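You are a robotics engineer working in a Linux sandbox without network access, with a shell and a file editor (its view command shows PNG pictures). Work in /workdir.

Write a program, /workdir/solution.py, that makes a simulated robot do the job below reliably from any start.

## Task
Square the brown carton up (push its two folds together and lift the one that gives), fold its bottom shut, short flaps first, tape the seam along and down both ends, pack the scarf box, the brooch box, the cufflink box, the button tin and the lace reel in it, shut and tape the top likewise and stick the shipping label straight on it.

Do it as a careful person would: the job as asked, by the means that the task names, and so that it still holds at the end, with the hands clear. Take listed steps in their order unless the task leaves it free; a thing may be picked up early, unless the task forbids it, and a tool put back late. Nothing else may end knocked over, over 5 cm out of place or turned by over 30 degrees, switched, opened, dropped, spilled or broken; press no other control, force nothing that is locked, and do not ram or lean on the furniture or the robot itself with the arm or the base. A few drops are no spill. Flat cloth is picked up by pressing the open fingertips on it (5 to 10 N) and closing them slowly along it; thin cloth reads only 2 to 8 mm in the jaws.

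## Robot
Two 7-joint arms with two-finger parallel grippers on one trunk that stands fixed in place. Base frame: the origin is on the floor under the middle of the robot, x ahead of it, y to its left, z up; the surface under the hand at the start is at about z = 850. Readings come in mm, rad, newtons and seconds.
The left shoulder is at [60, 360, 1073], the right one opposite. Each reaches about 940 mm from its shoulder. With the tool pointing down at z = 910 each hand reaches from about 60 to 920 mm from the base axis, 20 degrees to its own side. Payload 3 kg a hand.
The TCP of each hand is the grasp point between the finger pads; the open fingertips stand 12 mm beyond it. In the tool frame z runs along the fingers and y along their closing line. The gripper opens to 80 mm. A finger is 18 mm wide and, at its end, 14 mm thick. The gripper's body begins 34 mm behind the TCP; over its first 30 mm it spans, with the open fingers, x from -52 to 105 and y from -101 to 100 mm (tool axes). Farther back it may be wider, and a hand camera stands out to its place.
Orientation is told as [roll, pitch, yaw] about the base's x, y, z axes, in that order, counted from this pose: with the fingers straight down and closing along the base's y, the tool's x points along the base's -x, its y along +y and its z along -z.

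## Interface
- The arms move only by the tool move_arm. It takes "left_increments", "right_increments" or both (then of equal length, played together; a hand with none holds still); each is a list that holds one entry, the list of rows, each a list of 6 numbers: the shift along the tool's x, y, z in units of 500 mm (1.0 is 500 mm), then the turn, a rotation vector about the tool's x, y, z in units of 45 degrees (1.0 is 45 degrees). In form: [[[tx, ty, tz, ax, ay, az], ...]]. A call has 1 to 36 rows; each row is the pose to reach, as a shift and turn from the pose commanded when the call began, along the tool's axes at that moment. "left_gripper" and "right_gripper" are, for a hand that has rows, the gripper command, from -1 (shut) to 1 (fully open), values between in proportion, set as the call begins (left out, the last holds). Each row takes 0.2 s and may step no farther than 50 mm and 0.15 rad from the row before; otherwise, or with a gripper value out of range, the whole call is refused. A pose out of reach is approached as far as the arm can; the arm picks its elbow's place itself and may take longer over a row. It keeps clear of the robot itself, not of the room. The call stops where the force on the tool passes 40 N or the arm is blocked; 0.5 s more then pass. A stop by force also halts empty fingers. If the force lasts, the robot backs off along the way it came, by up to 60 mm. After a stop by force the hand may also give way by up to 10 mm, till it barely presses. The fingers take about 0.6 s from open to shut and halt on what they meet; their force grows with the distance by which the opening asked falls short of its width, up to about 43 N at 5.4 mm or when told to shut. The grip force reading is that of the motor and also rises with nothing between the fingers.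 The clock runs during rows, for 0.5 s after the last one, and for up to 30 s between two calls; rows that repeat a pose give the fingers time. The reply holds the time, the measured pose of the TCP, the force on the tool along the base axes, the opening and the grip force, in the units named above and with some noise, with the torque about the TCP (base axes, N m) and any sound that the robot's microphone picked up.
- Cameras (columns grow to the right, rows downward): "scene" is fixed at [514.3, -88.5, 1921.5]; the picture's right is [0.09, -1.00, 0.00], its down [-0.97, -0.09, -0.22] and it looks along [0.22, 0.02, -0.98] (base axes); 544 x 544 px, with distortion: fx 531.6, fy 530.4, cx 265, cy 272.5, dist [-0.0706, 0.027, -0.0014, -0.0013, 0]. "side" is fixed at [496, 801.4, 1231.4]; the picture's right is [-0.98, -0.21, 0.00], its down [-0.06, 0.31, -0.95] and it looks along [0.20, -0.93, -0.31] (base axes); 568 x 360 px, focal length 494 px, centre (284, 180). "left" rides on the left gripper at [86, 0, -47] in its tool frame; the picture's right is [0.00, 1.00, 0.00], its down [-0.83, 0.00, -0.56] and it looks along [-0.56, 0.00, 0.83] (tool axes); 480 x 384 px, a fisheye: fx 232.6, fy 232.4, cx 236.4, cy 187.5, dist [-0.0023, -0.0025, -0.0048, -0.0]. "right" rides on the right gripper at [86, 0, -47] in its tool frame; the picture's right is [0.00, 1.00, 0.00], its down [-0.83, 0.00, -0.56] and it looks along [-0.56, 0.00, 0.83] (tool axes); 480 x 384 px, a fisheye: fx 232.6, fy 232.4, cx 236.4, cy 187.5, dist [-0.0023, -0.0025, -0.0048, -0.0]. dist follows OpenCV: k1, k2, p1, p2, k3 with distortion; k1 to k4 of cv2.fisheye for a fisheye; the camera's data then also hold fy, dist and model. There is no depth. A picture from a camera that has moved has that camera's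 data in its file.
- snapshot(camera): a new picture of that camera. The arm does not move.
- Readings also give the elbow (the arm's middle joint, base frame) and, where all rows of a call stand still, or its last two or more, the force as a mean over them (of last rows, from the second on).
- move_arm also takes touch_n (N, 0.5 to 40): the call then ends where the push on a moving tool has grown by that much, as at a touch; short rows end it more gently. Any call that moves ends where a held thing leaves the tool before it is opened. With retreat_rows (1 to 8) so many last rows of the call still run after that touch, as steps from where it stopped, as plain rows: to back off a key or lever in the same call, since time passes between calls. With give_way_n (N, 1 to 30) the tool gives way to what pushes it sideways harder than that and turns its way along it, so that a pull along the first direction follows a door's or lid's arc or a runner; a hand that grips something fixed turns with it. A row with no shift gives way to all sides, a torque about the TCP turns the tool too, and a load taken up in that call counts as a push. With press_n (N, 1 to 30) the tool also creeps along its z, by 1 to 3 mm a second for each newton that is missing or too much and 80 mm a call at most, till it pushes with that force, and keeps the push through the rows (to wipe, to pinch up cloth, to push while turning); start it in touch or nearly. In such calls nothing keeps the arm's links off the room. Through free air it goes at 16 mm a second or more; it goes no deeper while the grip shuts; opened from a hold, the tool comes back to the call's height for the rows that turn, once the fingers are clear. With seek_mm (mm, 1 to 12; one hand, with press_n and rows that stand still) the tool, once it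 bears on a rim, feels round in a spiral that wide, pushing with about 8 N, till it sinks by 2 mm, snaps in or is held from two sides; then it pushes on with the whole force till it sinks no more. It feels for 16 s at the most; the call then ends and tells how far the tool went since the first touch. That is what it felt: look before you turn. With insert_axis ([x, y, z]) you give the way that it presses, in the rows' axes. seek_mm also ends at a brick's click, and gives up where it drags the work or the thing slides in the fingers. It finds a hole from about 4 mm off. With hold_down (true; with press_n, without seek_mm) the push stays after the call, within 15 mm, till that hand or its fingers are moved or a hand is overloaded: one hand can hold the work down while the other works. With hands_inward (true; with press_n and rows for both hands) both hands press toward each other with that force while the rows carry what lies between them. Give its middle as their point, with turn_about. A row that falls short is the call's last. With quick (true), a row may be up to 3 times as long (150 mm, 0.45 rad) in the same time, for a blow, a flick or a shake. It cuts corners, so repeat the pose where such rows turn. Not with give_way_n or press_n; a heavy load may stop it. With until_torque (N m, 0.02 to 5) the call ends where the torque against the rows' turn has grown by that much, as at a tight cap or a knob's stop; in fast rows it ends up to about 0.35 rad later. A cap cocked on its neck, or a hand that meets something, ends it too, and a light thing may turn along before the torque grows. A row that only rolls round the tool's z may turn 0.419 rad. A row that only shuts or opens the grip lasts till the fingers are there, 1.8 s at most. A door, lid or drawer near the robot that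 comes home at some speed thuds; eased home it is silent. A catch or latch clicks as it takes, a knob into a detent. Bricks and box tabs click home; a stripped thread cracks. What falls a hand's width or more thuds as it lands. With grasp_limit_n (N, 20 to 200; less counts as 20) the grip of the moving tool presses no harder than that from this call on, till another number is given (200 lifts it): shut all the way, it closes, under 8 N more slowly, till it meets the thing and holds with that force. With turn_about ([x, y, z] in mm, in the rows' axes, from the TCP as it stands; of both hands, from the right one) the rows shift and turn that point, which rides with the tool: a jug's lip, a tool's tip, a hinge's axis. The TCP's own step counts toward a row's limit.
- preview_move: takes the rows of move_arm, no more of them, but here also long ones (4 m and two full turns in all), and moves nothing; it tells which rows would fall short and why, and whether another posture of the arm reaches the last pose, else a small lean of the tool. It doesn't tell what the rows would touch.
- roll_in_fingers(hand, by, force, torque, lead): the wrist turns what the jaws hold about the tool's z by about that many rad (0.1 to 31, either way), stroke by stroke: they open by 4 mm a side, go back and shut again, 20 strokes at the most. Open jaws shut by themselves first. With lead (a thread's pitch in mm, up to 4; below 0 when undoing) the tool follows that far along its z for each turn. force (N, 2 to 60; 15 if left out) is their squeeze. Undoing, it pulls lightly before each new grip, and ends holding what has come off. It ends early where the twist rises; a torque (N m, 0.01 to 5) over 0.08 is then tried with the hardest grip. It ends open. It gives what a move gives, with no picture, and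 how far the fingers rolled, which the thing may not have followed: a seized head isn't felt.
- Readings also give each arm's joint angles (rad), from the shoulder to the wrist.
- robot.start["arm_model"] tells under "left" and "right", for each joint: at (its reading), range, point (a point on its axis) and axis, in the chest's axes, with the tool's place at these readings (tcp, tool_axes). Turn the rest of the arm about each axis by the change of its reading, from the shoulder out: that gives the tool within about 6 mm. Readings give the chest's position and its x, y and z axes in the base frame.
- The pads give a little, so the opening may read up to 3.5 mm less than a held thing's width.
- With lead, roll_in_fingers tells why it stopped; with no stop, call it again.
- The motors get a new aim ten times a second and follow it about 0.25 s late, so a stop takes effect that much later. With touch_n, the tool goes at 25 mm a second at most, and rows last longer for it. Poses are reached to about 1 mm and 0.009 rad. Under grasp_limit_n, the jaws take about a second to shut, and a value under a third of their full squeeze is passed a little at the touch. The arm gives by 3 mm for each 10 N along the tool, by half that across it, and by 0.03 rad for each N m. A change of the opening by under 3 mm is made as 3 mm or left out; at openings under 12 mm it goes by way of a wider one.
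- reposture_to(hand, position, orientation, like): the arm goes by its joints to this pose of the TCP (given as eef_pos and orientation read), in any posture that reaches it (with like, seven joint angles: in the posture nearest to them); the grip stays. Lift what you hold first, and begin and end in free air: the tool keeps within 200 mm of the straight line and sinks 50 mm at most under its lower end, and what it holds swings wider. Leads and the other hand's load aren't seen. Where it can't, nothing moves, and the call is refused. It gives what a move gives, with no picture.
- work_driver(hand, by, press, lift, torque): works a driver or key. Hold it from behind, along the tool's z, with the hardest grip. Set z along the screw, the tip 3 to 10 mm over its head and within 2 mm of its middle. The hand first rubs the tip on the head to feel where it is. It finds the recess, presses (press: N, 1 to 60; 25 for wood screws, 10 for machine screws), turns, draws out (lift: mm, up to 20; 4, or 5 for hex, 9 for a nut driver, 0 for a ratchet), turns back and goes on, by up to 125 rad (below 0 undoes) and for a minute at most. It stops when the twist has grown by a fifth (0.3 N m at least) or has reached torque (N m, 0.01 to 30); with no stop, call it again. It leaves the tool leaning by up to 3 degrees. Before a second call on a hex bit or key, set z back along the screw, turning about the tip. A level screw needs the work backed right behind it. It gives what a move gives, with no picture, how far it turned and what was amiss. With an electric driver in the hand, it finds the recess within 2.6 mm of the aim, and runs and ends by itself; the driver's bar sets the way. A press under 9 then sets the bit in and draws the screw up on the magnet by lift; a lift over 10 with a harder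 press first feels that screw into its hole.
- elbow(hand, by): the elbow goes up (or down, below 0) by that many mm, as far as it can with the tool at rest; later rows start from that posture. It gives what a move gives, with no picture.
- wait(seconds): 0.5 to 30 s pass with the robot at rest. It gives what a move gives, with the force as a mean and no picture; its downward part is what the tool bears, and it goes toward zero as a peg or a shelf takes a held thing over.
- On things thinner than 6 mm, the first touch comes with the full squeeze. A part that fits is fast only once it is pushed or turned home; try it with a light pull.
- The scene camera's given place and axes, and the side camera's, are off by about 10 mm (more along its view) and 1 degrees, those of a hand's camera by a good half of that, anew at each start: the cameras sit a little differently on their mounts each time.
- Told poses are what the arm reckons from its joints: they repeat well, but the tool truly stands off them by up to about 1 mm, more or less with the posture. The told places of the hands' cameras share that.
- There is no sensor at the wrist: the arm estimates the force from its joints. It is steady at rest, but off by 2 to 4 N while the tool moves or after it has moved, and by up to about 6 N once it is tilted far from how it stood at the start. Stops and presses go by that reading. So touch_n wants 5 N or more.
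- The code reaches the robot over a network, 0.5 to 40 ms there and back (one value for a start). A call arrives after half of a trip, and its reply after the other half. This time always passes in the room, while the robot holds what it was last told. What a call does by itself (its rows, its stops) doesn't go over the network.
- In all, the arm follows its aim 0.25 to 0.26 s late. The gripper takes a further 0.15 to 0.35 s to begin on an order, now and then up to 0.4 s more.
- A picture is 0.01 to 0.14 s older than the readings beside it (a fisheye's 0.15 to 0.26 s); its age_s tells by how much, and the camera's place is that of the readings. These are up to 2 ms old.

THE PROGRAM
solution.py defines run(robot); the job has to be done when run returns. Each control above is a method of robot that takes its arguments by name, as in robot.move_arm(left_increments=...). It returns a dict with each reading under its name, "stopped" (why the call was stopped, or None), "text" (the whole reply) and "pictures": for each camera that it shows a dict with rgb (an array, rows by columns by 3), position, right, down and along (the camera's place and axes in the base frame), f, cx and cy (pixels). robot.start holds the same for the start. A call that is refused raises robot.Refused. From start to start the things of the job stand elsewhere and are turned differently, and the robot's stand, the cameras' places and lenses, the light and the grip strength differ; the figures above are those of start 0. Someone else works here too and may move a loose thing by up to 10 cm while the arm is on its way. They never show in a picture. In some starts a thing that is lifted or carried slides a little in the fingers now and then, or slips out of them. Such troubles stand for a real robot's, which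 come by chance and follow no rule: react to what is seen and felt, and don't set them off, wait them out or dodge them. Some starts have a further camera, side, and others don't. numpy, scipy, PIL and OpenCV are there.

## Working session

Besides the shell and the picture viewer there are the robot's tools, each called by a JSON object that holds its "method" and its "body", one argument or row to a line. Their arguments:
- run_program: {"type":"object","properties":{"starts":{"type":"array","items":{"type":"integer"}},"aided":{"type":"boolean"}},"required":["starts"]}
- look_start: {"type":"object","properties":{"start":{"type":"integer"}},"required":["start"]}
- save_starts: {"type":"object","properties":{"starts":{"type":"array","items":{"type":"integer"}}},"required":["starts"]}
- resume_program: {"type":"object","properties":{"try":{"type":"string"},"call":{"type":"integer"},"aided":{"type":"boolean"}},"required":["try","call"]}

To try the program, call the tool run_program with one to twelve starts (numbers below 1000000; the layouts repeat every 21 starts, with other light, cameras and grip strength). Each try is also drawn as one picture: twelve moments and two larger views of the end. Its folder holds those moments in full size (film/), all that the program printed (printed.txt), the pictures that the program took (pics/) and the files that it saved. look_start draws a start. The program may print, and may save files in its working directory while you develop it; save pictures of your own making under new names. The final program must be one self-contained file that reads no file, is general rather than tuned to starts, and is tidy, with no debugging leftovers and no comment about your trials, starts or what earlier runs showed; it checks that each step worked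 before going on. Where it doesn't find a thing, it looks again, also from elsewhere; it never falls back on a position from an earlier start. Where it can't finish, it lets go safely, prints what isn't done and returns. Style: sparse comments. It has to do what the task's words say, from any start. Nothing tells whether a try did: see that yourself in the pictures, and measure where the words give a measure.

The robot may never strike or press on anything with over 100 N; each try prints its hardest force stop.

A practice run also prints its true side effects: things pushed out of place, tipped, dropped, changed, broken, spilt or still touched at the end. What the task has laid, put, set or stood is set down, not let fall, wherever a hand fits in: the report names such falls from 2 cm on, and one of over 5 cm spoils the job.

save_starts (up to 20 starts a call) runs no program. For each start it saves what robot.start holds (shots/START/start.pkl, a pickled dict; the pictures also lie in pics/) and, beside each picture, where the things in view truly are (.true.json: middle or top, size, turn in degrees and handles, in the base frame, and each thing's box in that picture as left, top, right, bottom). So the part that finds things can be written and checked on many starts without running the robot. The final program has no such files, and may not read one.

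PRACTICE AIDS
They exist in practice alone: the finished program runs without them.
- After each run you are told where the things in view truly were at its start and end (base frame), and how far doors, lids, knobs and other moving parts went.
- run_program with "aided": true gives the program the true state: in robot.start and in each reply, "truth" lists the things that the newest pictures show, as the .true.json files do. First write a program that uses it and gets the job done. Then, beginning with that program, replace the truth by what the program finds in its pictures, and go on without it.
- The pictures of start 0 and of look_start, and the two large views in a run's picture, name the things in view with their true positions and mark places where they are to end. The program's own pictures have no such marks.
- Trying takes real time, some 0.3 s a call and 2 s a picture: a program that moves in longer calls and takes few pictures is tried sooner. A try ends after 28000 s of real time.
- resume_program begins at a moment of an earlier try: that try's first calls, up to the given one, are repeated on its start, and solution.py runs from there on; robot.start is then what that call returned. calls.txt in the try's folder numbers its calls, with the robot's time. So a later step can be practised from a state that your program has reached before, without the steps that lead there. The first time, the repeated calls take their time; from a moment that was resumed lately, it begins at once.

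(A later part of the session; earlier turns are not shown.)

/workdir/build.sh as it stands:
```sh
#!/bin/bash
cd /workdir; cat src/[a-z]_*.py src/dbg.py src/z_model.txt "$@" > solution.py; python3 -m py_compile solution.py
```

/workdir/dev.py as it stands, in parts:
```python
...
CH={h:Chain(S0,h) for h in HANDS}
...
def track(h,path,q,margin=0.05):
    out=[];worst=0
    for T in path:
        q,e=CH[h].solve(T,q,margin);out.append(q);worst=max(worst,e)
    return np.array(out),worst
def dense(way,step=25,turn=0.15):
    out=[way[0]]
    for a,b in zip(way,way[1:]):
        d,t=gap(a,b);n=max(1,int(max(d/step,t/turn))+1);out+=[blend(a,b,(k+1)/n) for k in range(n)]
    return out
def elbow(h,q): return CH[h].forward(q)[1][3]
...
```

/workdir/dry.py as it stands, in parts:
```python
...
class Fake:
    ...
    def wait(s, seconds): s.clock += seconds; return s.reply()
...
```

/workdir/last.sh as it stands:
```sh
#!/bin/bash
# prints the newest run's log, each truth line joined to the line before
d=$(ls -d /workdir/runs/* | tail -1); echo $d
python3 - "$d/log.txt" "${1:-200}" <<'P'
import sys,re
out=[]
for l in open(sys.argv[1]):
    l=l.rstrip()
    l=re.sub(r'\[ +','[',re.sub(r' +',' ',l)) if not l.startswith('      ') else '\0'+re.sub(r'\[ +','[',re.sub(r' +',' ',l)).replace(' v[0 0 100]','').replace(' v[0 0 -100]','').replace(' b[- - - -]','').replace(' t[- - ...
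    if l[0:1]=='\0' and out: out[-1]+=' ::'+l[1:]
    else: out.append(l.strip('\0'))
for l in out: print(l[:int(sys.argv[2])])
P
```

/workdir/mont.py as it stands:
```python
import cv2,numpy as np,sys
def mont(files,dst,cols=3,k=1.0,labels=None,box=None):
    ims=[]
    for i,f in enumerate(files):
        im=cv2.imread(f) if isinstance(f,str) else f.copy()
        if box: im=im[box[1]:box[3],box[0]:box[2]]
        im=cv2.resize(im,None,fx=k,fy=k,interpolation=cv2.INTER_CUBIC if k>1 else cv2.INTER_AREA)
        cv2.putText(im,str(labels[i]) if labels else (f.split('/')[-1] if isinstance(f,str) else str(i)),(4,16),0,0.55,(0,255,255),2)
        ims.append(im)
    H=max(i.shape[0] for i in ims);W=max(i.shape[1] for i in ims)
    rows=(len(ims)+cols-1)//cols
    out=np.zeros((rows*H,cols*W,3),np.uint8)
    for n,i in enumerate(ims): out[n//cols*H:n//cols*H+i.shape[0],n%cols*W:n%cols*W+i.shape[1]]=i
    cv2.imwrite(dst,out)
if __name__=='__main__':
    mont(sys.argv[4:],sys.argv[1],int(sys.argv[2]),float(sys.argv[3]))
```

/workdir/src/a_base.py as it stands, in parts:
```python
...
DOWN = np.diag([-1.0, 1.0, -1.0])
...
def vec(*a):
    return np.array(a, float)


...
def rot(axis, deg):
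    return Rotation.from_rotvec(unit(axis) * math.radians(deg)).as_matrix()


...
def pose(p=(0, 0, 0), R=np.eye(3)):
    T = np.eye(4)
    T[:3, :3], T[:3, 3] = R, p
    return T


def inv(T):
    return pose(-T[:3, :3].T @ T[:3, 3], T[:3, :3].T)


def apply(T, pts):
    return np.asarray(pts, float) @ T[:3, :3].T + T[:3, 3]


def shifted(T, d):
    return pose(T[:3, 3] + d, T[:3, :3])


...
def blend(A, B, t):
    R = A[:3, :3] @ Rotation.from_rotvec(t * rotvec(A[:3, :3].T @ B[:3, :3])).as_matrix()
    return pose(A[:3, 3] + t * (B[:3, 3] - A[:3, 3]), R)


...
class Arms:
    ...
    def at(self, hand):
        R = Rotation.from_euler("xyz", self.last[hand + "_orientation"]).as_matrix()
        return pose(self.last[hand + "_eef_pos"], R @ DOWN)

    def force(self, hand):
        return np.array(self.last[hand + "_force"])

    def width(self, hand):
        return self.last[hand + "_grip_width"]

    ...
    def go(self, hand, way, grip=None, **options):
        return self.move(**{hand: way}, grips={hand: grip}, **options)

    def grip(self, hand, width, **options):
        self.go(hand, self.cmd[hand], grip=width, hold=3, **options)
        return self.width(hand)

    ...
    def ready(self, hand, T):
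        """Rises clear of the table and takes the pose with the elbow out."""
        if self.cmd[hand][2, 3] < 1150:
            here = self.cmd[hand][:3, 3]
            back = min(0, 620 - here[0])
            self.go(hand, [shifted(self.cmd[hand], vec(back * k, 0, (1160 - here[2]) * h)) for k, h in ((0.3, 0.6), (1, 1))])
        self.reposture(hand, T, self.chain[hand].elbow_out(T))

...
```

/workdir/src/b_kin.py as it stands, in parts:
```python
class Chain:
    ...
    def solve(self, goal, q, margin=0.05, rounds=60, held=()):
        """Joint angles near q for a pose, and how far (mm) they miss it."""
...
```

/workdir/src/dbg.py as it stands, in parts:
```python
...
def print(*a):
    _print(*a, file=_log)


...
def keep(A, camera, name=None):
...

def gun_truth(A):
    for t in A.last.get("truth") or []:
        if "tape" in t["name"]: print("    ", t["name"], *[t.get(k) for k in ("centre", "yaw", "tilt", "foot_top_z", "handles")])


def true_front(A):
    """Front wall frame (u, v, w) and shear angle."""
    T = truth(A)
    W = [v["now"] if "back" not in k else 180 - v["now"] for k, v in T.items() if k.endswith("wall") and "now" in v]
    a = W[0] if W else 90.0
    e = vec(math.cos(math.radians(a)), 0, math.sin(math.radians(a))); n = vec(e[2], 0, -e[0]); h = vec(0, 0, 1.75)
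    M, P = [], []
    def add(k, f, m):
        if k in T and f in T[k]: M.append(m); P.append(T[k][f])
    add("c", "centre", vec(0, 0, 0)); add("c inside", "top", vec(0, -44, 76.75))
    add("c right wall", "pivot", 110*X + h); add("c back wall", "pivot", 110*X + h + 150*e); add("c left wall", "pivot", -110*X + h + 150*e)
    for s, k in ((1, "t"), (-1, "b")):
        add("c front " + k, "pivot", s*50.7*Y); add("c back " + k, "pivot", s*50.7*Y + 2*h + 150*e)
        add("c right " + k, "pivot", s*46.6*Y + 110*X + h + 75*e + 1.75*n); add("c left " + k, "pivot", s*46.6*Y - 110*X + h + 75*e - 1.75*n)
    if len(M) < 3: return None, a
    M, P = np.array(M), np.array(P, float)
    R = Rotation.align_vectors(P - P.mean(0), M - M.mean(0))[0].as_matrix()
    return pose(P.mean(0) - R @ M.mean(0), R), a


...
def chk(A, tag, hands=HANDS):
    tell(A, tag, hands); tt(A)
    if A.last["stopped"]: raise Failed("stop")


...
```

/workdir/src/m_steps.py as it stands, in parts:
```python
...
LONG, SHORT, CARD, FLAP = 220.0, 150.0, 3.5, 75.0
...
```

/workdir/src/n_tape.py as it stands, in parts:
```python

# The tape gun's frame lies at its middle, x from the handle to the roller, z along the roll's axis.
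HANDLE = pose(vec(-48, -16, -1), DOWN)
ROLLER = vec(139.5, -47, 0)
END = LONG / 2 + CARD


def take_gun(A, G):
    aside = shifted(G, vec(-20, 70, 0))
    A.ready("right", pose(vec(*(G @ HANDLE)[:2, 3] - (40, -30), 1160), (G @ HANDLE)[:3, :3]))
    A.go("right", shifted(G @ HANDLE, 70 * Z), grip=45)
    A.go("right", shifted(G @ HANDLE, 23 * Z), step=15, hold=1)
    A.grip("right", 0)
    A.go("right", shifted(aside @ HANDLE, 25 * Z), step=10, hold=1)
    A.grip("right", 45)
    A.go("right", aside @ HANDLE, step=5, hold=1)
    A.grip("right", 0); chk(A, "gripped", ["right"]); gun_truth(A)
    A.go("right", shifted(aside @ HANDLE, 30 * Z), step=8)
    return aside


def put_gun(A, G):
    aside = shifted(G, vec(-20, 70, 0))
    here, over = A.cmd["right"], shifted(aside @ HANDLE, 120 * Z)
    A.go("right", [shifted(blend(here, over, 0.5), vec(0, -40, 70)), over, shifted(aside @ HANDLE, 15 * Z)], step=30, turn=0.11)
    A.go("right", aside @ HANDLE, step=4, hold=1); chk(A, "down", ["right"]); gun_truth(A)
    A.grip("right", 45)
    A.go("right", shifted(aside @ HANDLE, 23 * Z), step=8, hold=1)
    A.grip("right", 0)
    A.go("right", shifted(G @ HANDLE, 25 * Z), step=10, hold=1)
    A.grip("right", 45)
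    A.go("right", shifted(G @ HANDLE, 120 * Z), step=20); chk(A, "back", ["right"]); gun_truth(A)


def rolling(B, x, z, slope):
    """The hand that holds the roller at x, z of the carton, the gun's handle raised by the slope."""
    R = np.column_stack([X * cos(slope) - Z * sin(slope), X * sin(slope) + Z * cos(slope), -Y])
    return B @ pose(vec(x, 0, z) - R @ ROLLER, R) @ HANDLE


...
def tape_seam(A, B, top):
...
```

View /workdir/v/a.png

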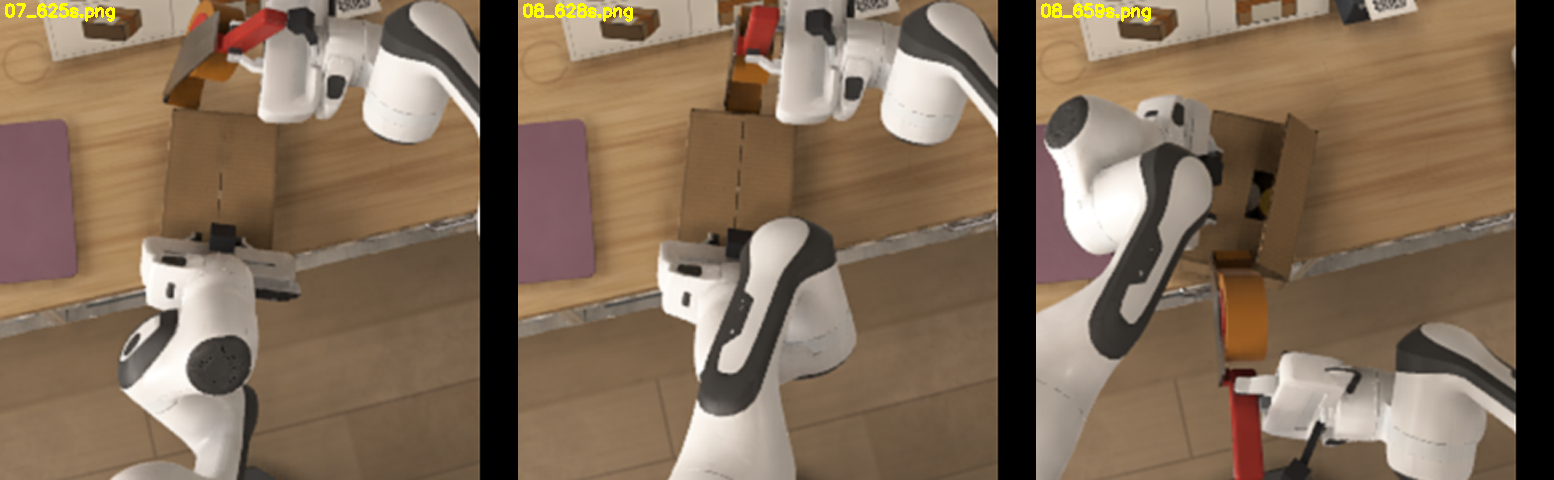

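```bash
cd /workdir && cat > exp/e28.py <<'EOF'


def inhand(A, tag):
    g = [t for t in A.last.get("truth") or [] if "tape" in t["name"]]
    H = inv(A.at("right"))
    for t in g:
        c, h = apply(H, t["centre"]), apply(H, t["handles"][0])
        print(tag, "centre", c, "handle", h, "droop", round(math.degrees(math.atan2((c - h)[2], -(c - h)[0])), 1), t["tilt"], "F", A.force("right"), "T", np.array(A.last["right_torque"]) * 100, "grip", A.last["right_grasp_force"], A.width("right"))


def main(A):
    keep(A, "right"); A.last = A.robot.wait(seconds=0.5); inhand(A, "gripped")
    A.go("right", shifted(A.cmd["right"], 30 * Z), step=8); inhand(A, "lifted")
    A.go("right", shifted(A.cmd["right"], vec(-20, 0, 90)), step=25); inhand(A, "higher")
    A.last = A.robot.wait(seconds=5); inhand(A, "waited"); keep(A, "right")
    A.grip("right", 0, grasp_limit_n=30); inhand(A, "30")
    A.grip("right", 0, grasp_limit_n=25); inhand(A, "25")
    A.grip("right", 0, grasp_limit_n=20); inhand(A, "20")
    A.last = A.robot.wait(seconds=3); inhand(A, "20")
    A.go("right", [shifted(A.cmd["right"], -30 * Z), A.cmd["right"]] * 3); inhand(A, "shaken"); keep(A, "right")
    print([t for t in A.truth if "tape" in t["name"]])
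EOF
./build.sh exp/e28.py
```

```text
(no output)
```

{"method": "resume_program", "body": {
  "try": "058_start2",
  "call": 291,
  "aided": true
}}

```text
start 2: the program ran to its end; ended at 632 s after 12 calls; force stops 0; side effects: pc carton back top is still touched; pc carton front top is still touched; pc gun is still touched; picture: runs/059_start2/film.png
truly, at the start (base frame, mm): brown carton middle [715.0, -15.0, 852.0], turned -95.0 degrees; scarf box middle [686.0, 278.0, 872.0], turned 83.0 degrees; brown carton inside top [671.0, -11.0, 928.0], turned -95.0 degrees; brooch box middle [765.0, 220.0, 871.0], turned 83.0 degrees; cufflink box middle [776.0, 315.0, 873.0], turned 83.0 degrees; button tin middle [847.0, 210.0, 873.0], turned 83.0 degrees; lace reel middle [859.0, 305.0, 873.0], turned 83.0 degrees; shipping label middle [984.0, -318.0, 925.0], turned -89.0 degrees; brown carton back bottom flap middle [615.0, -157.0, 861.0], turned to 0.0 degrees (shut 90.0, open 0.0); brown carton right bottom flap middle [616.0, -192.0, 854.0], turned to -0.0 degrees (shut 90.0, open 0.0); brown carton back wall middle [703.0, -164.0, 861.0], turned to 178.0 degrees (shut 90.0, open 0.0); brown carton right wall middle [701.0, -199.0, 854.0], turned to 2.0 degrees (shut 90.0, open 0.0); brown carton front bottom flap middle [627.0, -8.0, 852.0], turned to 0.0 degrees (shut 90.0, open 0.0); brown carton left bottom flap middle [633.0, 27.0, 858.0], turned to 0.0 degrees (shut 90.0, open 0.0); brown carton back top flap middle [792.0, -171.0, 861.0], turned to 0.0 degrees (shut 90.0, open 0.0); brown carton left wall middle [718.0, 20.0, 858.0], turned to 2.0 degrees (shut 90.0, open 0.0)
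truly, at the end (base frame, mm): brown carton middle [678.0, -111.0, 902.0], turned 162.0 degrees; scarf box middle [695.0, -55.0, 868.0], turned 71.0 degrees; brown carton inside top [702.0, -38.0, 858.0], turned 162.0 degrees; brooch box middle [686.0, -83.0, 895.0], turned 72.0 degrees; cufflink box middle [704.0, -28.0, 897.0], turned 71.0 degrees; button tin middle [685.0, -79.0, 923.0], turned -22.0 degrees; lace reel middle [701.0, -28.0, 927.0], turned -19.0 degrees; shipping label middle [984.0, -318.0, 925.0], turned -89.0 degrees; brown carton right top flap middle [631.0, -15.0, 950.0], turned to 89.5 degrees (shut 90.0, open 0.0); brown carton right wall middle [595.0, -3.0, 903.0], turned to 89.1 degrees (shut 90.0, open 0.0); red tape gun middle [747.0, -355.0, 979.0], turned -3.0 degrees; brown carton back top flap middle [712.0, -1.0, 956.0], turned to 86.1 degrees (shut 90.0, open 0.0); brown carton front top flap middle [690.0, -75.0, 956.0], turned to 85.9 degrees (shut 90.0, open 0.0); brown carton right bottom flap middle [631.0, -14.0, 856.0], turned to 89.7 degrees (shut 90.0, open 0.0); brown carton back wall middle [724.0, 36.0, 903.0], turned to 90.9 degrees (shut 90.0, open 0.0); brown carton front bottom flap middle [690.0, -75.0, 852.0], turned to 89.8 degrees (shut 90.0, open 0.0)
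truly, parts that move: brown carton back bottom flap turns from 90 (shut) to 0 (open) degrees: 0 at the start, 0 to 89.9 on the way, 89.8 at the end; brown carton right bottom flap turns from 90 (shut) to 0 (open) degrees: -0 at the start, -0 to 89.7 on the way, 89.7 at the end; brown carton back wall turns from 90 (shut) to 0 (open) degrees: 178 at the start, 90.8 to 178 on the way, 90.9 at the end; brown carton right wall turns from 90 (shut) to 0 (open) degrees: 2 at the start, 2 to 89.2 on the way, 89.1 at the end; brown carton front bottom flap turns from 90 (shut) to 0 (open) degrees: 0 at the start, 0 to 89.9 on the way, 89.8 at the end; brown carton left bottom flap turns from 90 (shut) to 0 (open) degrees: 0 at the start, 0 to 89.7 on the way, 89.7 at the end; brown carton back top flap turns from 90 (shut) to 0 (open) degrees: 0 at the start, -30.9 to 86.2 on the way, 86.1 at the end; brown carton left wall turns from 90 (shut) to 0 (open) degrees: 2 at the start, 2 to 89.2 on the way, 89.1 at the end
```

```bash
cd /workdir && ./last.sh 400; d=$(ls -d runs/*/ | tail -1); python mont.py v/a.png 3 1 $d/p0*right.png
```

```text
/workdir/runs/059_start2
gripped centre [-48.9 17.1 -1.1] handle [44.3 -0.4 -0.9] droop -0.1 0 F [-1.4 -0.1 1.5] T [-22. -43. 22.] grip 28.4 22.0
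lifted centre [-48.8 17.7 -1.3] handle [44.3 0.2 -0.5] droop -0.5 0 F [-0.2 -0.1 -5.4] T [-9. 20. -3.] grip 28.0 22.0
higher centre [-49.4 17.4 -1.4] handle [43.8 -0. -1.2] droop -0.1 0 F [0. -0.9 -5. ] T [8. 25. 8.] grip 28.1 22.0
waited centre [-49.5 17.3 -1.5] handle [44.7 -0.2 -1.4] droop -0.1 0 F [-0.3 -0.2 -5.3] T [4. 28. 10.] grip 27.9 22.0
30 centre [-49.5 17.3 -0.5] handle [44.7 -0.2 -1.4] droop 0.5 0 F [-0.3 -0.1 -5.4] T [2. 28. 7.] grip 28.0 22.0
25 centre [-49.5 17.3 -0.5] handle [44.7 -0.2 -1.4] droop 0.5 0 F [-0.3 -0.2 -5.3] T [2. 27. 10.] grip 28.3 22.0
20 centre [-47.9 17.4 18. ] handle [39.3 0.3 -15.8] droop 21.2 21 F [-1.5 0.1 -5.2] T [-4. -3. 11.] grip 17.0 22.0
20 centre [-47.9 17.4 18. ] handle [39.3 0.3 -15.8] droop 21.2 21 F [-1.5 0.2 -5.2] T [-5. -4. 9.] grip 17.0 22.0
shaken centre [-47.3 17.5 18.5] handle [39.9 -0.5 -15.3] droop 21.2 21 F [-1.4 0.7 -4.4] T [-9. 7. 10.] grip 16.4 22.0
[{'name': 'red tape gun', 'centre': [747.0, -355.0, 979.0], 'size': [307.0, 125.0, 58.0], 'yaw': -3.0, 'tilt': 21, 'foot_top_z': [896.0, 1062.0], 'handles': [[659.0, -368.0, 1013.0]]}]
```

View /workdir/v/a.png

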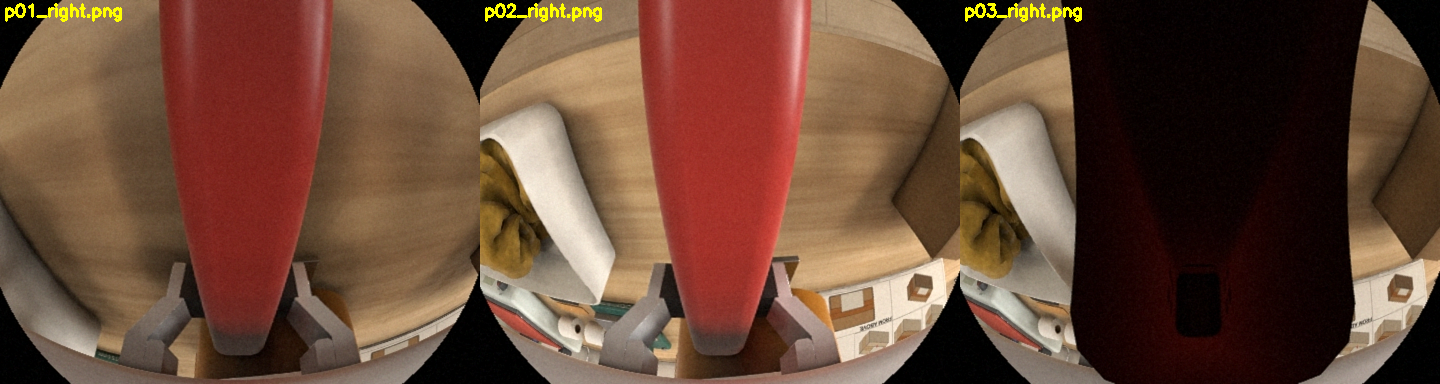

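```bash
cd /workdir && cat dry.py dev.py t3.py t6.py | cut -c1-220
```

```text
"""exec after dev.py: a kinematics-only robot."""
import traceback
def hand_boxes(w):
    return [((-20,20),(-100,100),(-100,-34)),((-52,-30),(-17,17),(-82,-42)),((76,110),(-17,17),(-80,-45)),((-42,42),(-42,42),(-230,-105)),
            ((-9,9),(w/2,w/2+14),(-34,12)),((-9,9),(-w/2-14,-w/2),(-34,12))]
def box_pts(b):
    g=[np.linspace(lo,hi,max(2,int((hi-lo)/12)+1)) for lo,hi in b]
    return np.stack(np.meshgrid(*g),-1).reshape(-1,3)
def box_dist(b,P):
    b=np.array(b,float); d=np.maximum(b[:,0]-P,P-b[:,1])
    return (np.linalg.norm(np.maximum(d,0),axis=1)+np.minimum(d.max(1),0)).min()
PARTS=["bar","black","cam","wrist","f1","f2"]
def hands_gap(Tl,wl,Tr,wr):
    M=inv(Tl)@Tr
    if np.linalg.norm(M[:3,3])>330: return (99,"")
    return min((box_dist(a,apply(M,box_pts(b))),PARTS[i]+"/"+PARTS[j]) for i,a in enumerate(hand_boxes(wl)) for j,b in enumerate(hand_boxes(wr)))
class Fake:
    class Refused(Exception): pass
    near = 22
    def __init__(s, q=None):
        s.q = {h: np.array(S0[h+"_joint angles"]) if not q else np.array(q[i], float) for i, h in enumerate(HANDS)}
        s.T = {h: CH[h].forward(s.q[h])[0] for h in HANDS}
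        s.w = {h: 80.0 for h in HANDS}; s.clock = 0; s.calls = 0
        s.start = dict(S0); s.start.update(s.reply())
    def reply(s):
        r = {"clock": s.clock, "stopped": None, "text": ""}
        for h in HANDS:
            r[h+"_eef_pos"] = s.T[h][:3,3].tolist(); r[h+"_orientation"] = Rotation.from_matrix(s.T[h][:3,:3] @ DOWN).as_euler("xyz").tolist()
            r[h+"_force"] = [0,0,0]; r[h+"_torque"] = [0,0,0]; r[h+"_grip_width"] = s.w[h]; r[h+"_joint angles"] = s.q[h].tolist()
        return r
    def where(s):
        return [f"{f.name}:{f.lineno}:{f.line[:60]}" for f in traceback.extract_stack() if f.filename.endswith('.py') and 'a_base' not in f.filename and 'dry' not in f.filename][-1]
    def move_arm(s, **k):
        s.calls += 1
        path = {h: [s.T[h]] for h in HANDS}; qs = {h: [s.q[h]] for h in HANDS}
        for h in HANDS:
            if h+"_increments" not in k: continue
            T0 = s.T[h]; worst = 0; q4 = 9; lim = (9, 0)
            rows = k[h+"_increments"][0]
            for r in rows:
                s.T[h] = T0 @ pose(np.array(r[:3])*500, Rotation.from_rotvec(np.array(r[3:])*math.pi/4).as_matrix())
                path[h].append(s.T[h])
                s.q[h], e = CH[h].solve(s.T[h], s.q[h], margin=0.02); worst = max(worst, e); q4 = min(q4, s.q[h][3]); qs[h].append(s.q[h])
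                m = np.minimum(s.q[h]-CH[h].low, CH[h].high-s.q[h]); m[3] = 9; lim = min(lim, (m.min(), m.argmin()+1))
            if h+"_gripper" in k: s.w[h] = max(3.4, 40*(k[h+"_gripper"]+1))
            if worst > 2 or q4 < 0.62 or lim[0] < 0.06: print(f"  !! {h} miss {worst:.0f} q4 {q4:.2f} j{lim[1]} {lim[0]:.2f}", s.T[h][:3,3].round(), s.q[h].round(1), s.where())
        n = len(rows)
        g = min(hands_gap(path["left"][min(i, len(path["left"])-1)], s.w["left"], path["right"][min(i, len(path["right"])-1)], s.w["right"]) for i in range(n, 0, -2))
        if g[0] < s.near: print(f"  ~~ hands {g[0]:.0f} {g[1]}", s.where())
        if s.near > 0:
            from types import SimpleNamespace as NS
            g = min((*arms_gap(NS(q={h: qs[h][min(i, len(qs[h])-1)] for h in HANDS}, T={h: path[h][min(i, len(qs[h])-1)] for h in HANDS}, w=s.w, gun=s.gun)), i, n) for i in range(n, 0, -3))
            if g[0] < s.near: print(f"  ~~ arms {g[0]:.0f} {g[1]} row {g[2]}/{g[3]}", s.where())
        s.clock += 0.2*len(rows)+0.5
        return s.reply()
    def reposture_to(s, hand, position, orientation, like=None):
        s.T[hand] = pose(position, Rotation.from_euler("xyz", orientation).as_matrix() @ DOWN)
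        s.q[hand], e = CH[hand].solve(s.T[hand], like if like is not None else s.q[hand], rounds=200)
        if e > 2: print("  !! reposture", hand, round(e), s.where())
        s.clock += 3
        return s.reply()
    def wait(s, seconds): s.clock += seconds; return s.reply()
def tell(*a, **k): pass
tt = see = keep = gun_truth = chk = rl = tell
def say(*a): pass
def arm_balls(h, q):
    T, P, Ax = CH[h].forward(q); z = T[:3, 2]; out = []
    def cap(a, b, r, name): out.extend((a + (b - a) * t, r, name) for t in np.linspace(0, 1, max(2, int(np.linalg.norm(b - a) / 30) + 1)))
    w = P[5]; fore = unit(Ax[4] * np.sign(np.dot(Ax[4], w - P[3])))
    cap(P[1], P[3], 65, "upper"); cap(P[3] - 60 * Ax[3], P[3] + 60 * Ax[3], 65, "elbow"); cap(w - 380 * fore, w - 200 * fore, 58, "fore")
    s = PADDLE * Ax[5]
    cap(w - 200 * fore + 65 * s, w + 90 * s, 38, "paddle"); cap(w, w + 75 * s, 55, "j6")
    cap(w, T[:3, 3] - 210 * z, 48, "link6"); cap(T[:3, 3] - 250 * z, T[:3, 3] - 140 * z, 48, "j7")
    return out
def hand_cloud(T, w, gun):
    P = np.vstack([box_pts(b) for b in hand_boxes(w)])
    if gun:
        G = np.vstack([box_pts(b) for b in (((-153, -33), (-27, -5), (-17, 17)), ((-19, 91), (-47, 62), (-29, 29)), ((91, 154), (-59, 10), (-29, 29)))])
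        P = np.vstack([P, apply(inv(pose(vec(-48, -16, -1), DOWN)), G)])
    return apply(T, P)
def arms_gap(s):
    balls = {h: arm_balls(h, s.q[h]) for h in HANDS}; best = (99, "")
    for h, o in (HANDS, HANDS[::-1]):
        cloud = hand_cloud(s.T[o], s.w[o], o == "right" and s.gun)
        C = np.array([b[0] for b in balls[o]]); Rr = np.array([b[1] for b in balls[o]])
        for c, r, n in balls[h]:
            best = min(best, (np.linalg.norm(cloud - c, axis=1).min() - r, f"{h} {n}/hand"))
            d = np.linalg.norm(C - c, axis=1) - r - Rr
            best = min(best, (d.min(), f"{h} {n}/{balls[o][d.argmin()][2]}"))
    if s.gun:
        M = inv(s.T["left"]); cloud = apply(M, hand_cloud(s.T["right"], 22, True))
        best = min(best, *[(box_dist(b, cloud), "left " + n + "/gun") for b, n in zip(hand_boxes(s.w["left"]), PARTS)])
    return best
PADDLE = -1; Fake.gun = False

def use(f): exec(compile(open(f).read(), f, 'exec'), globals())
def cam_pose(target, dist, az, el, roll=0):
    d = vec(cos(el)*cos(az), cos(el)*sin(az), -sin(el)); c = target - d*dist; h = vec(cos(az), sin(az), 0)
    side = rot(d, roll) @ np.cross(Z, h); z = rot(side, 34.1) @ d; R = aim(z, rot(side, 90) @ z)
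    return pose(c - R @ vec(86, 0, -47), R)
import glob,pickle,json,sys
for _f in sorted(glob.glob('/workdir/src/[a-z]_*.py')): exec(compile(open(_f).read(),_f,'exec'))
np.set_printoptions(precision=2, suppress=True, linewidth=200)
def start(i): return pickle.load(open(f'/workdir/shots/{i}/start.pkl','rb'))
def true(i):
    T={}
    for f in glob.glob(f'/workdir/shots/{i}/pics/*.true.json'):
        for t in json.load(open(f))['things']: T[t['name']]=t
    return T
S0=start(0)
CH={h:Chain(S0,h) for h in HANDS}
def load(f): return pickle.load(open(f,'rb'))
def iks(h,T,n=30,seed=0):
    rng=np.random.default_rng(seed);c=CH[h];out=[]
    for k in range(n):
        q0=c.zero if k==0 else rng.uniform(c.low,c.high)
        q,e=c.solve(T,q0,rounds=100)
        if e<1: out.append(q)
    return out
def pk(f): return load(f)['pic']
def tri(obs):
    A=np.zeros((3,3));b=np.zeros(3);L=[]
    for pic,px in obs:
        d=rays(pic,np.array(px,float));M=np.eye(3)-np.outer(d,d);A+=M;b+=M@pic['position'];L.append((M,pic['position']))
    p=np.linalg.solve(A,b)
    return p,[round(float(np.linalg.norm(M@(p-c))),1) for M,c in L]
def gridded(pic,T,xs,ys,k=4,step=10):
    X_=np.arange(xs[0],xs[1],1/k);Y_=np.arange(ys[1],ys[0],-1/k)
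    im=plan_view(pic,T,X_,Y_)[:,:,::-1].copy()
    ov=im.copy()
    for x in range(int(np.ceil(xs[0]/step)*step),xs[1],step):
        c=int((x-xs[0])*k);cv2.line(ov,(c,0),(c,im.shape[0]),(255,255,0),1)
    for y in range(int(np.ceil(ys[0]/step)*step),ys[1],step):
        c=int((ys[1]-y)*k);cv2.line(ov,(0,c),(im.shape[1],c),(255,255,0),1)
    im=cv2.addWeighted(im,.75,ov,.25,0)
    for x in range(int(np.ceil(xs[0]/step/2)*step*2),xs[1],step*2): cv2.putText(im,str(x),(int((x-xs[0])*k)-12,im.shape[0]-4),0,.4,(0,255,255),1)
    for y in range(int(np.ceil(ys[0]/step/2)*step*2),ys[1],step*2): cv2.putText(im,str(y),(0,int((ys[1]-y)*k)+4),0,.4,(0,255,255),1)
    return im
from mont import mont
for _c in CH.values(): _c.low[3]=0.47
def track(h,path,q,margin=0.05):
    out=[];worst=0
    for T in path:
        q,e=CH[h].solve(T,q,margin);out.append(q);worst=max(worst,e)
    return np.array(out),worst
def dense(way,step=25,turn=0.15):
    out=[way[0]]
    for a,b in zip(way,way[1:]):
        d,t=gap(a,b);n=max(1,int(max(d/step,t/turn))+1);out+=[blend(a,b,(k+1)/n) for k in range(n)]
    return out
def elbow(h,q): return CH[h].forward(q)[1][3]
def families(h,way,n=40,zmin=1200):
    P=dense(way);res=[]
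    for q in iks(h,P[0],n):
        Q,w=track(h,P,q)
        ez=min(elbow(h,x)[2] for x in Q[::4])
        if ez<zmin: continue
        m=np.minimum(Q-CH[h].low,CH[h].high-Q).min(0)
        res.append((w>1,-m.min(),w,Q[0],Q[-1],m.argmin()+1,elbow(h,Q[0])))
    res.sort(key=lambda r:r[:2])
    for r in res[:4]: print(h,'miss %.0f margin %.2f j%d'%(r[2],-r[1],r[5]),r[3],r[4],r[6].round())
def best(h,way,n=12,zmin=1050,q0=None):
    P=dense(way);res=[]
    for q in (iks(h,P[0],n) if q0 is None else [np.array(q0,float)]):
        Q,w=track(h,P,q)
        ez=min(elbow(h,x)[2] for x in Q[::4])
        if ez<zmin and q0 is None: continue
        m=np.minimum(Q-CH[h].low,CH[h].high-Q).min(0)
        res.append((w>1,-m.min(),w,Q[0],Q[-1],m.argmin()+1,np.abs(np.diff(Q,axis=0)).max()))
    res.sort(key=lambda r:r[:2])
    if not res: return 'none'
    r=res[0];return 'miss %3.0f margin %.2f j%d maxdq %.2f '%(r[2],-r[1],r[5],r[6])+str(r[3].round(1))+str(r[4].round(1))
exec(open('dev.py').read()); exec(open('dry.py').read())
box=lambda A:B
print=lambda *a,p=print:None if str(a[0])=="middle" else p(*a)
for c,rim in (((700,-40),RIM_UP),((700,-40),RIM_DOWN),((650,-70),RIM_UP)):
    print(c,rim)
    B=pose(vec(*c,850),rot(Z,-20))
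    A=Arms(Fake([[0.1,0.6,0.4,1.4,-0.3,1.2,0.6],[0.1,0.3,0.3,1.9,-0.1,1.,0.5]])); Fake.near=-99; Fake.gun=False
    A.move(flap_grip(B,rim,1,0,-33),flap_grip(B,rim,-1,-70,-36,radius=105),grips={"left":0,"right":40})
    Fake.near=14
    fold_flaps(A,B,rim); print(A.joints("left").round(1),A.joints("right").round(1))
    G = pose(vec(788, -426, 879), rot(Z, -3))
    take_gun(A,G); Fake.gun=True
    tape_seam(A,B,rim+CARD); print(A.joints("left").round(1),A.joints("right").round(1))
exec(open('dev.py').read()); exec(open('dry.py').read())
Fake.near=-99
def run(cen,rim,way,q0=(0.1,0.7,0.4,1.3,0.2,1.2,0)):
    B=pose(vec(*cen,850),rot(Z,-20)); ahead,side=B[:3,0],B[:3,1]
    c=CH["left"]; q=c.solve(flap_grip(B,rim,1,0,-22),q0)[0]; T0=flap_grip(B,rim,1,0,-22)
    s=""
    for T in way(B,rim):
        Q,w=track("left",dense([T0,T],15,0.06),q); q=Q[-1]; T0=T
        s+=f"| {q[0]:.1f}:{q[4]:.1f},{q[5]:.1f},{q[6]:.1f}"+("!" if w>1 else "")
    print(s)
def ast(B,rim,a,l=42): return leaning(on_flap(B,rim,Y,a,52,85)[0]-23*B[:3,1],-B[:3,0],l,corner=vec(9,0,12))
def asd(B,rim): return leaning(apply(B,vec(-10,64,rim)),B[:3,1],38,corner=vec(9,0,12))
old=lambda B,rim:[flap_grip(B,rim,1,-96,-18,pitch=25),corner(B,rim,-18),corner(B,rim,-2),corner(B,rim,42),corner(B,rim,18),ast(B,rim,14),ast(B,rim,94),asd(B,rim)]

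def new(p,a1,l):
    co=lambda B,rim,a:flap_grip(B,rim,1,-102,a,pitch=p)
    return lambda B,rim:[flap_grip(B,rim,1,0,a1),co(B,rim,a1),co(B,rim,-2),co(B,rim,42),co(B,rim,18),ast(B,rim,14,l),ast(B,rim,94,l),ast(B,rim,94,15),asd(B,rim)]
for w in (new(44,-2,38),new(44,8,38)):
    for cen,rim,q1 in (((700,-40),RIM_UP,0.1),((700,-40),RIM_UP,-0.3),((700,-40),RIM_DOWN,-0.2),((650,-60),RIM_DOWN,0.4),((650,-60),RIM_UP,-0.4),((640,-100),RIM_UP,0)): run(cen,rim,w,(q1,0.7,0.5-q1,1.3,0.2,1.2,0))
    print()
```

```bash
cd /workdir && python - <<'EOF'
s=open('src/n_tape.py').read()
a=s.index("# The tape gun's frame"); b=s.index("def rolling")
s=s[:a]+'''# The tape gun's frame lies at its middle, x from the handle to the roller, z along the roll's axis.
# It is held with the handle's end resting under the hand's camera, so that its weight can't turn it in the jaws.
DRAG = pose(vec(-48, -16, 23), DOWN)
HANDLE = pose(vec(-48, -16, -1), rot(Y, -20.5) @ DOWN)
ROLLER = vec(139.5, -47, 0)
END = LONG / 2 + CARD


def drag_gun(A, G, goal):
    A.go("right", G @ DRAG, step=15, hold=1)
    A.grip("right", 0)
    A.go("right", shifted(goal @ DRAG, Z), step=10, hold=1)
    A.grip("right", 45)


def take_gun(A, G):
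    aside = shifted(G, vec(-20, 70, 0))
    A.ready("right", pose(vec(*(G @ DRAG)[:2, 3] - (40, -30), 1160), (G @ DRAG)[:3, :3]))
    A.go("right", shifted(G @ DRAG, 47 * Z), grip=45)
    drag_gun(A, G, aside)
    A.go("right", [shifted(aside @ HANDLE, 12 * Z), aside @ HANDLE], step=5, turn=0.08, hold=1)
    A.grip("right", 0); chk(A, "gripped", ["right"]); gun_truth(A)
    A.go("right", shifted(aside @ HANDLE, 30 * Z), step=8); gun_truth(A)
    return aside


def put_gun(A, G):
    aside = shifted(G, vec(-20, 70, 0))
    here, over = A.cmd["right"], shifted(aside @ HANDLE, 120 * Z)
    A.go("right", [shifted(blend(here, over, 0.5), vec(0, -40, 70)), over, shifted(aside @ HANDLE, 15 * Z)], step=30, turn=0.11); gun_truth(A)
    A.go("right", aside @ HANDLE, step=4, hold=1); chk(A, "down", ["right"]); gun_truth(A)
    A.grip("right", 45)
    A.go("right", shifted(aside @ HANDLE, 15 * Z), step=8)
    drag_gun(A, aside, G)
    A.go("right", shifted(G @ DRAG, 100 * Z), step=20); chk(A, "back", ["right"]); gun_truth(A)


'''+s[b:]
open('src/n_tape.py','w').write(s)
s=open('dry.py').read()
s=s.replace("apply(inv(pose(vec(-48, -16, -1), DOWN)), G)","apply(inv(HANDLE), G)")
open('dry.py','w').write(s)
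s=open('src/dbg.py').read()
a=s.index("def gun_truth"); b=s.index("def true_front")
s=s[:a]+'''def gun_truth(A):
    H = HANDLE @ inv(A.at("right"))
    for t in A.last.get("truth") or []:
        if "tape" in t["name"]: print("    gun", t["centre"], t["yaw"], t["tilt"], "in hand", apply(H, t["centre"]), apply(H, t["handles"][0]), "grip", A.last["right_grasp_force"])


'''+s[b:]
open('src/dbg.py','w').write(s)
EOF
python - <<'EOF'
import os; os.chdir('/workdir')
s=open('t3.py').read().replace('tape_seam(A,B,rim+CARD);','tape_seam(A,B,rim+CARD); put_gun(A,G);')
open('t3.py','w').write(s)
EOF
python t3.py 2>&1 | cut -c1-200 | head -40
```

```text
(700, -40) 104.9
  ~~ hands 9 black/bar fold_flaps:224:A.go("left", [corner(B, rim, 20), corner(B, rim, 42)], turn=
  ~~ hands 11 black/bar fold_flaps:225:A.go("right", [press(0, 80), pose(top(30, -150, 100), sidewa
[ 0.7  0.3 -0.2  2.1 -0.8  0.1  1. ] [-0.9  0.4  1.2  2.   0.5  0.6 -1.4]
  !! right miss 33 q4 2.36 j5 0.02 [ 426.   61. 1044.] [-0.6 -0.9  1.5  2.6  2.8  0.8 -0.1] tape_seam:73:A.go("right", [rolling(B, -END - 8, top + 8, 33), rolling(B,
  !! right miss 32 q4 2.55 j5 0.02 [ 432.   58. 1044.] [-0.6 -0.9  1.5  2.5  2.8  0.8 -0.2] tape_seam:74:A.go("right", rolling(B, -END - 6, top - 8, 20), step=3, hol
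  !! right miss 34 q4 2.54 j5 0.02 [ 440.   56. 1022.] [-0.7 -0.4  1.5  2.5  2.8  0.8 -0.7] tape_seam:76:A.go("right", [rolling(B, wall, top - 8, 20), rolling(B, wal
  !! right miss 33 q4 2.53 j3 0.02 [440.  56. 998.] [-2.1 -0.   2.8  2.5  2.8  0.9 -1.1] tape_seam:77:A.go("right", rolling(B, wall, top - 54, 20), step=4, hold=1
  !! right miss 41 q4 2.55 j3 0.02 [ 384.   -9. 1071.] [-2.1  0.4  2.8  2.7  2.8  0.5 -0.9] tape_seam:78:A.go("right", [rolling(B, wall - 20, top - 56, 20), shifted(
  !! right miss 5 q4 2.52 j3 0.02 [ 415. -148. 1196.] [-1.7  1.   2.4  2.5  2.4 -0.3 -0.4] tape_seam:79:A.go("right", shifted(rolling(B, -END - 50, top + 60, 60), -
  !! right miss 300 q4 1.43 j5 0.02 [ 719. -369.  893.] [-0.1  0.7  0.2  1.4  2.8 -0.6 -2.9] put_gun:32:A.go("right", [shifted(blend(here, over, 0.5), vec(0, -40, 7
  !! right miss 28 q4 1.41 j5 0.02 [ 719. -369.  878.] [-0.1  0.8  0.2  1.4  2.8 -0.6 -2.9] put_gun:33:A.go("right", aside @ HANDLE, step=4, hold=1); chk(A, "down"
  !! right miss 24 q4 1.41 j5 0.02 [ 719. -369.  878.] [-0.1  0.8  0.2  1.4  2.8 -0.6 -2.9] put_gun:34:A.grip("right", 45)
  !! right miss 29 q4 1.42 j5 0.02 [ 719. -369.  893.] [-0.1  0.7  0.2  1.4  2.8 -0.6 -2.9] put_gun:35:A.go("right", shifted(aside @ HANDLE, 15 * Z), step=8)
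  !! right miss 124 q4 1.48 j5 0.02 [ 719. -369.  902.] [-0.2  0.7  0.2  1.6  2.8 -0.6 -2.9] drag_gun:12:A.go("right", G @ DRAG, step=15, hold=1)
  !! right miss 124 q4 1.55 j5 0.02 [ 719. -369.  902.] [-0.2  0.7  0.2  1.6  2.8 -0.6 -2.9] drag_gun:13:A.grip("right", 0)
  !! right miss 134 q4 1.48 j5 0.02 [ 739. -439.  903.] [-0.3  0.7  0.2  1.5  2.8 -0.6 -3. ] drag_gun:14:A.go("right", shifted(goal @ DRAG, Z), step=10, hold=1)
  !! right miss 134 q4 1.48 j5 0.02 [ 739. -439.  903.] [-0.3  0.7  0.2  1.5  2.8 -0.6 -3. ] drag_gun:15:A.grip("right", 45)
  !! right miss 165 q4 1.51 j5 0.02 [ 739. -439. 1002.] [-0.3  0.6  0.3  1.6  2.8 -0.6 -3. ] put_gun:37:A.go("right", shifted(G @ DRAG, 100 * Z), step=20); chk(A, "
[-0.2  0.8  0.8  1.3  0.2  1.2 -1.6] [-0.3  0.6  0.3  1.6  2.8 -0.6 -3. ]
(700, -40) 176.4
  ~~ hands 9 black/bar fold_flaps:224:A.go("left", [corner(B, rim, 20), corner(B, rim, 42)], turn=
  ~~ hands 11 black/bar fold_flaps:225:A.go("right", [press(0, 80), pose(top(30, -150, 100), sidewa
[ 0.2  0.2  0.3  2.1 -0.8  0.3  0.9] [-0.8  0.2  1.   1.9  0.7  0.8 -1.4]
  !! right miss 0 q4 2.28 j5 0.02 [ 426.   61. 1115.] [-0.4 -0.8  1.3  2.5  2.8  0.7 -0.3] tape_seam:73:A.go("right", [rolling(B, -END - 8, top + 8, 33), rolling(B,
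  !! right miss 0 q4 2.50 j5 0.02 [ 432.   58. 1115.] [-0.4 -0.8  1.3  2.5  2.8  0.7 -0.3] tape_seam:74:A.go("right", rolling(B, -END - 6, top - 8, 20), step=3, hol
  !! right miss 2 q4 2.50 j5 0.02 [ 440.   56. 1093.] [-0.6 -1.1  1.4  2.5  2.8  0.8  0. ] tape_seam:76:A.go("right", [rolling(B, wall, top - 8, 20), rolling(B, wal
  !! right miss 17 q4 2.53 j5 0.02 [ 440.   56. 1069.] [-0.6 -0.9  1.4  2.5  2.8  0.8 -0.2] tape_seam:77:A.go("right", rolling(B, wall, top - 54, 20), step=4, hold=1
  !! right miss 21 q4 2.54 j5 0.02 [ 384.   -9. 1143.] [-0.3 -1.2  1.1  2.8  2.5  0.8  0.5] tape_seam:78:A.go("right", [rolling(B, wall - 20, top - 56, 20), shifted(
[-0.1  0.7  0.6  1.2  0.3  1.3 -1.6] [-0.5  0.5  0.5  1.6 -0.3  1.1  0.1]
(650, -70) 104.9
  ~~ hands 9 black/bar fold_flaps:224:A.go("left", [corner(B, rim, 20), corner(B, rim, 42)], turn=
  ~~ hands 11 black/bar fold_flaps:225:A.go("right", [press(0, 80), pose(top(30, -150, 100), sidewa
[ 0.4  0.3  0.2  2.1 -1.2  0.2  1.3] [-1.3  0.8  1.6  2.2 -0.1  0.5 -1. ]
  !! right miss 32 q4 2.54 j5 0.02 [ 376.   31. 1044.] [-0.4 -1.6  1.6  2.7  2.8  0.9  0.5] tape_seam:73:A.go("right", [rolling(B, -END - 8, top + 8, 33), rolling(B,
  !! right miss 37 q4 2.74 j5 0.02 [ 382.   28. 1044.] [-0.4 -1.6  1.6  2.7  2.8  0.9  0.5] tape_seam:74:A.go("right", rolling(B, -END - 6, top - 8, 20), step=3, hol
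  !! right miss 45 q4 2.74 j5 0.02 [ 390.   26. 1022.] [-0.5 -1.1  1.5  2.7  2.8  0.9  0. ] tape_seam:76:A.go("right", [rolling(B, wall, top - 8, 20), rolling(B, wal
  !! right miss 76 q4 2.70 j5 0.02 [390.  26. 998.] [ 2.2 -0.9 -1.6  2.7  2.8  0.8 -2. ] tape_seam:77:A.go("right", rolling(B, wall, top - 54, 20), step=4, hold=1
  !! right miss 131 q4 2.71 j2 0.02 [ 334.  -39. 1071.] [ 0.  -1.   1.1  2.9  2.8  0.7  0.1] tape_seam:78:A.go("right", [rolling(B, wall - 20, top - 56, 20), shifted(
[-0.2  0.7  0.8  1.6  0.2  1.  -1.6] [-0.1  0.5 -0.   1.6  0.   1.1 -0.1]
```

```bash
cd /workdir && cat > t7.py <<'EOF'
exec(open('dev.py').read()); exec(open('dry.py').read())
Fake.near=-99
def way(B,top):
    return [rolling(B,END+40,top+40,80),rolling(B,END+8,top-54,85),rolling(B,END+8,top,82),rolling(B,25,top+8,65),rolling(B,-40,top+8,55),rolling(B,8-END,top+7,40),rolling(B,-END-14,top,26),rolling(B,-END-8,top-8,20),rolling(B,-END-8,top-54,20)]
c=CH["right"]
for tilt in (0,20.5):
  HANDLE = pose(vec(-48, -16, -1), rot(Y, -tilt) @ DOWN)
  for cen,top in (((700,-40),108.4),((650,-70),108.4)):
    B=pose(vec(*cen,850),rot(Z,-20)); W=way(B,top)
    print(tilt,cen)
    for q1 in (-1.2,-0.6,0,0.6,1.2):
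        q,e=c.solve(W[0],(q1,0.5,0,1.6,0.8,1.2,-1),held=[0],rounds=200)
        if e>1: continue
        T0=W[0]; s=f"{q.round(1)} el{elbow('right',q).round()}"
        for T in W[1:]:
            Q,w=track("right",dense([T0,T],15,0.06),q); q=Q[-1]; T0=T
            s+=f"| {q[4]:.1f},{q[5]:.1f}"+("!" if w>1 else "")
        print(s,q.round(1))
EOF
python t7.py | cut -c1-230
```

```text
0 (700, -40)
[-0.6  1.3  1.5  1.4  0.3  0.5  1.4] el[ 356. -463. 1165.]| 0.4,0.4| 0.4,0.4| 0.3,-0.0| 0.2,-0.3| 0.1,-0.5!| 0.0,-0.5!| 0.2,-0.5!| -0.0,-0.5! [-0.8  1.7  1.4  2.6 -0.  -0.5  0.1]
[0.  0.7 0.2 1.3 1.6 1.  1. ] el[ 315. -340. 1276.]| 1.7,1.0| 1.7,1.0| 2.0,1.0| 2.1,1.0| 2.4,1.0| 2.5,1.0| 2.5,1.1| 2.5,1.1 [ 0.1  0.1  0.6  2.6  2.5  1.1 -1. ]
[ 0.6  0.7 -0.7  1.3  2.1  1.3  1.1] el[ 304. -256. 1265.]| 2.2,1.4| 2.1,1.3| 2.1,1.2| 2.1,1.0| 2.3,0.9| 2.5,1.0| 2.5,1.0| 2.6,1.2 [ 1.2  0.1 -0.5  2.6  2.6  1.2 -0.9]
0 (650, -70)
[-0.6  0.7  1.   1.6  1.4  0.8  0.9] el[ 289. -433. 1294.]| 1.4,0.8| 1.4,0.8| 1.9,0.9| 2.1,0.8| 2.4,0.7| 2.5,0.8| 2.5,0.9| 2.6,1.1 [-1.5  0.1  2.2  2.7  2.6  1.1 -1. ]
[0.  0.5 0.2 1.6 1.7 1.1 0.9] el[ 272. -347. 1322.]| 1.8,1.1| 1.8,1.1| 2.0,1.1| 2.2,1.1| 2.4,1.0| 2.6,1.1| 2.6,1.1| 2.6,1.2 [ 0.2 -0.1  0.5  2.8  2.6  1.2 -1. ]
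[ 0.6  0.5 -0.6  1.6  2.   1.3  1. ] el[ 264. -278. 1314.]| 2.1,1.4| 2.0,1.3| 2.0,1.1| 2.1,1.0| 2.4,0.9| 2.5,0.9| 2.6,1.0| 2.6,1.2 [ 1.  -0.1 -0.3  2.7  2.6  1.2 -1. ]
20.5 (700, -40)
[0.  0.6 0.3 1.3 1.2 0.8 1.3] el[ 306. -335. 1287.]| 1.3,0.8| 1.2,0.8| 1.7,0.6| 2.1,0.5| 2.6,0.5| 2.8,0.8!| 2.8,0.8!| 2.8,0.9! [-1.   0.1  1.7  2.6  2.8  0.9 -1.2]
[ 0.6  0.7 -0.6  1.2  1.7  1.1  1.3] el[ 294. -259. 1278.]| 1.8,1.1| 1.7,1.1| 1.8,0.7| 2.1,0.5| 2.7,0.4| 2.8,0.8!| 2.8,0.8!| 2.8,0.8! [-0.8  0.5  1.5  2.5  2.8  0.8 -1.5]
20.5 (650, -70)
[-0.6  0.6  1.   1.6  0.8  0.6  1.4] el[ 278. -423. 1308.]| 0.9,0.5| 0.9,0.5| 1.4,0.1| 2.3,0.2| 2.8,0.4| 2.8,0.6!| 2.8,0.7!| 2.8,0.9! [-2.1  0.1  2.8  2.7  2.8  0.9 -1.1]
[0.  0.4 0.2 1.5 1.3 0.9 1.2] el[ 258. -342. 1332.]| 1.4,0.8| 1.4,0.8| 1.8,0.6| 2.1,0.6| 2.6,0.5| 2.8,0.9!| 2.8,0.9!| 2.8,0.9! [-0.5 -1.5  1.6  2.7  2.8  0.9  0.5]
[ 0.6  0.4 -0.6  1.5  1.6  1.1  1.2] el[ 249. -283. 1328.]| 1.7,1.1| 1.6,1.0| 1.8,0.6| 2.1,0.4| 2.8,0.4| 2.8,0.9!| 2.8,0.9!| 2.8,0.9! [-0.5 -1.5  1.6  2.7  2.8  0.9  0.5]
```

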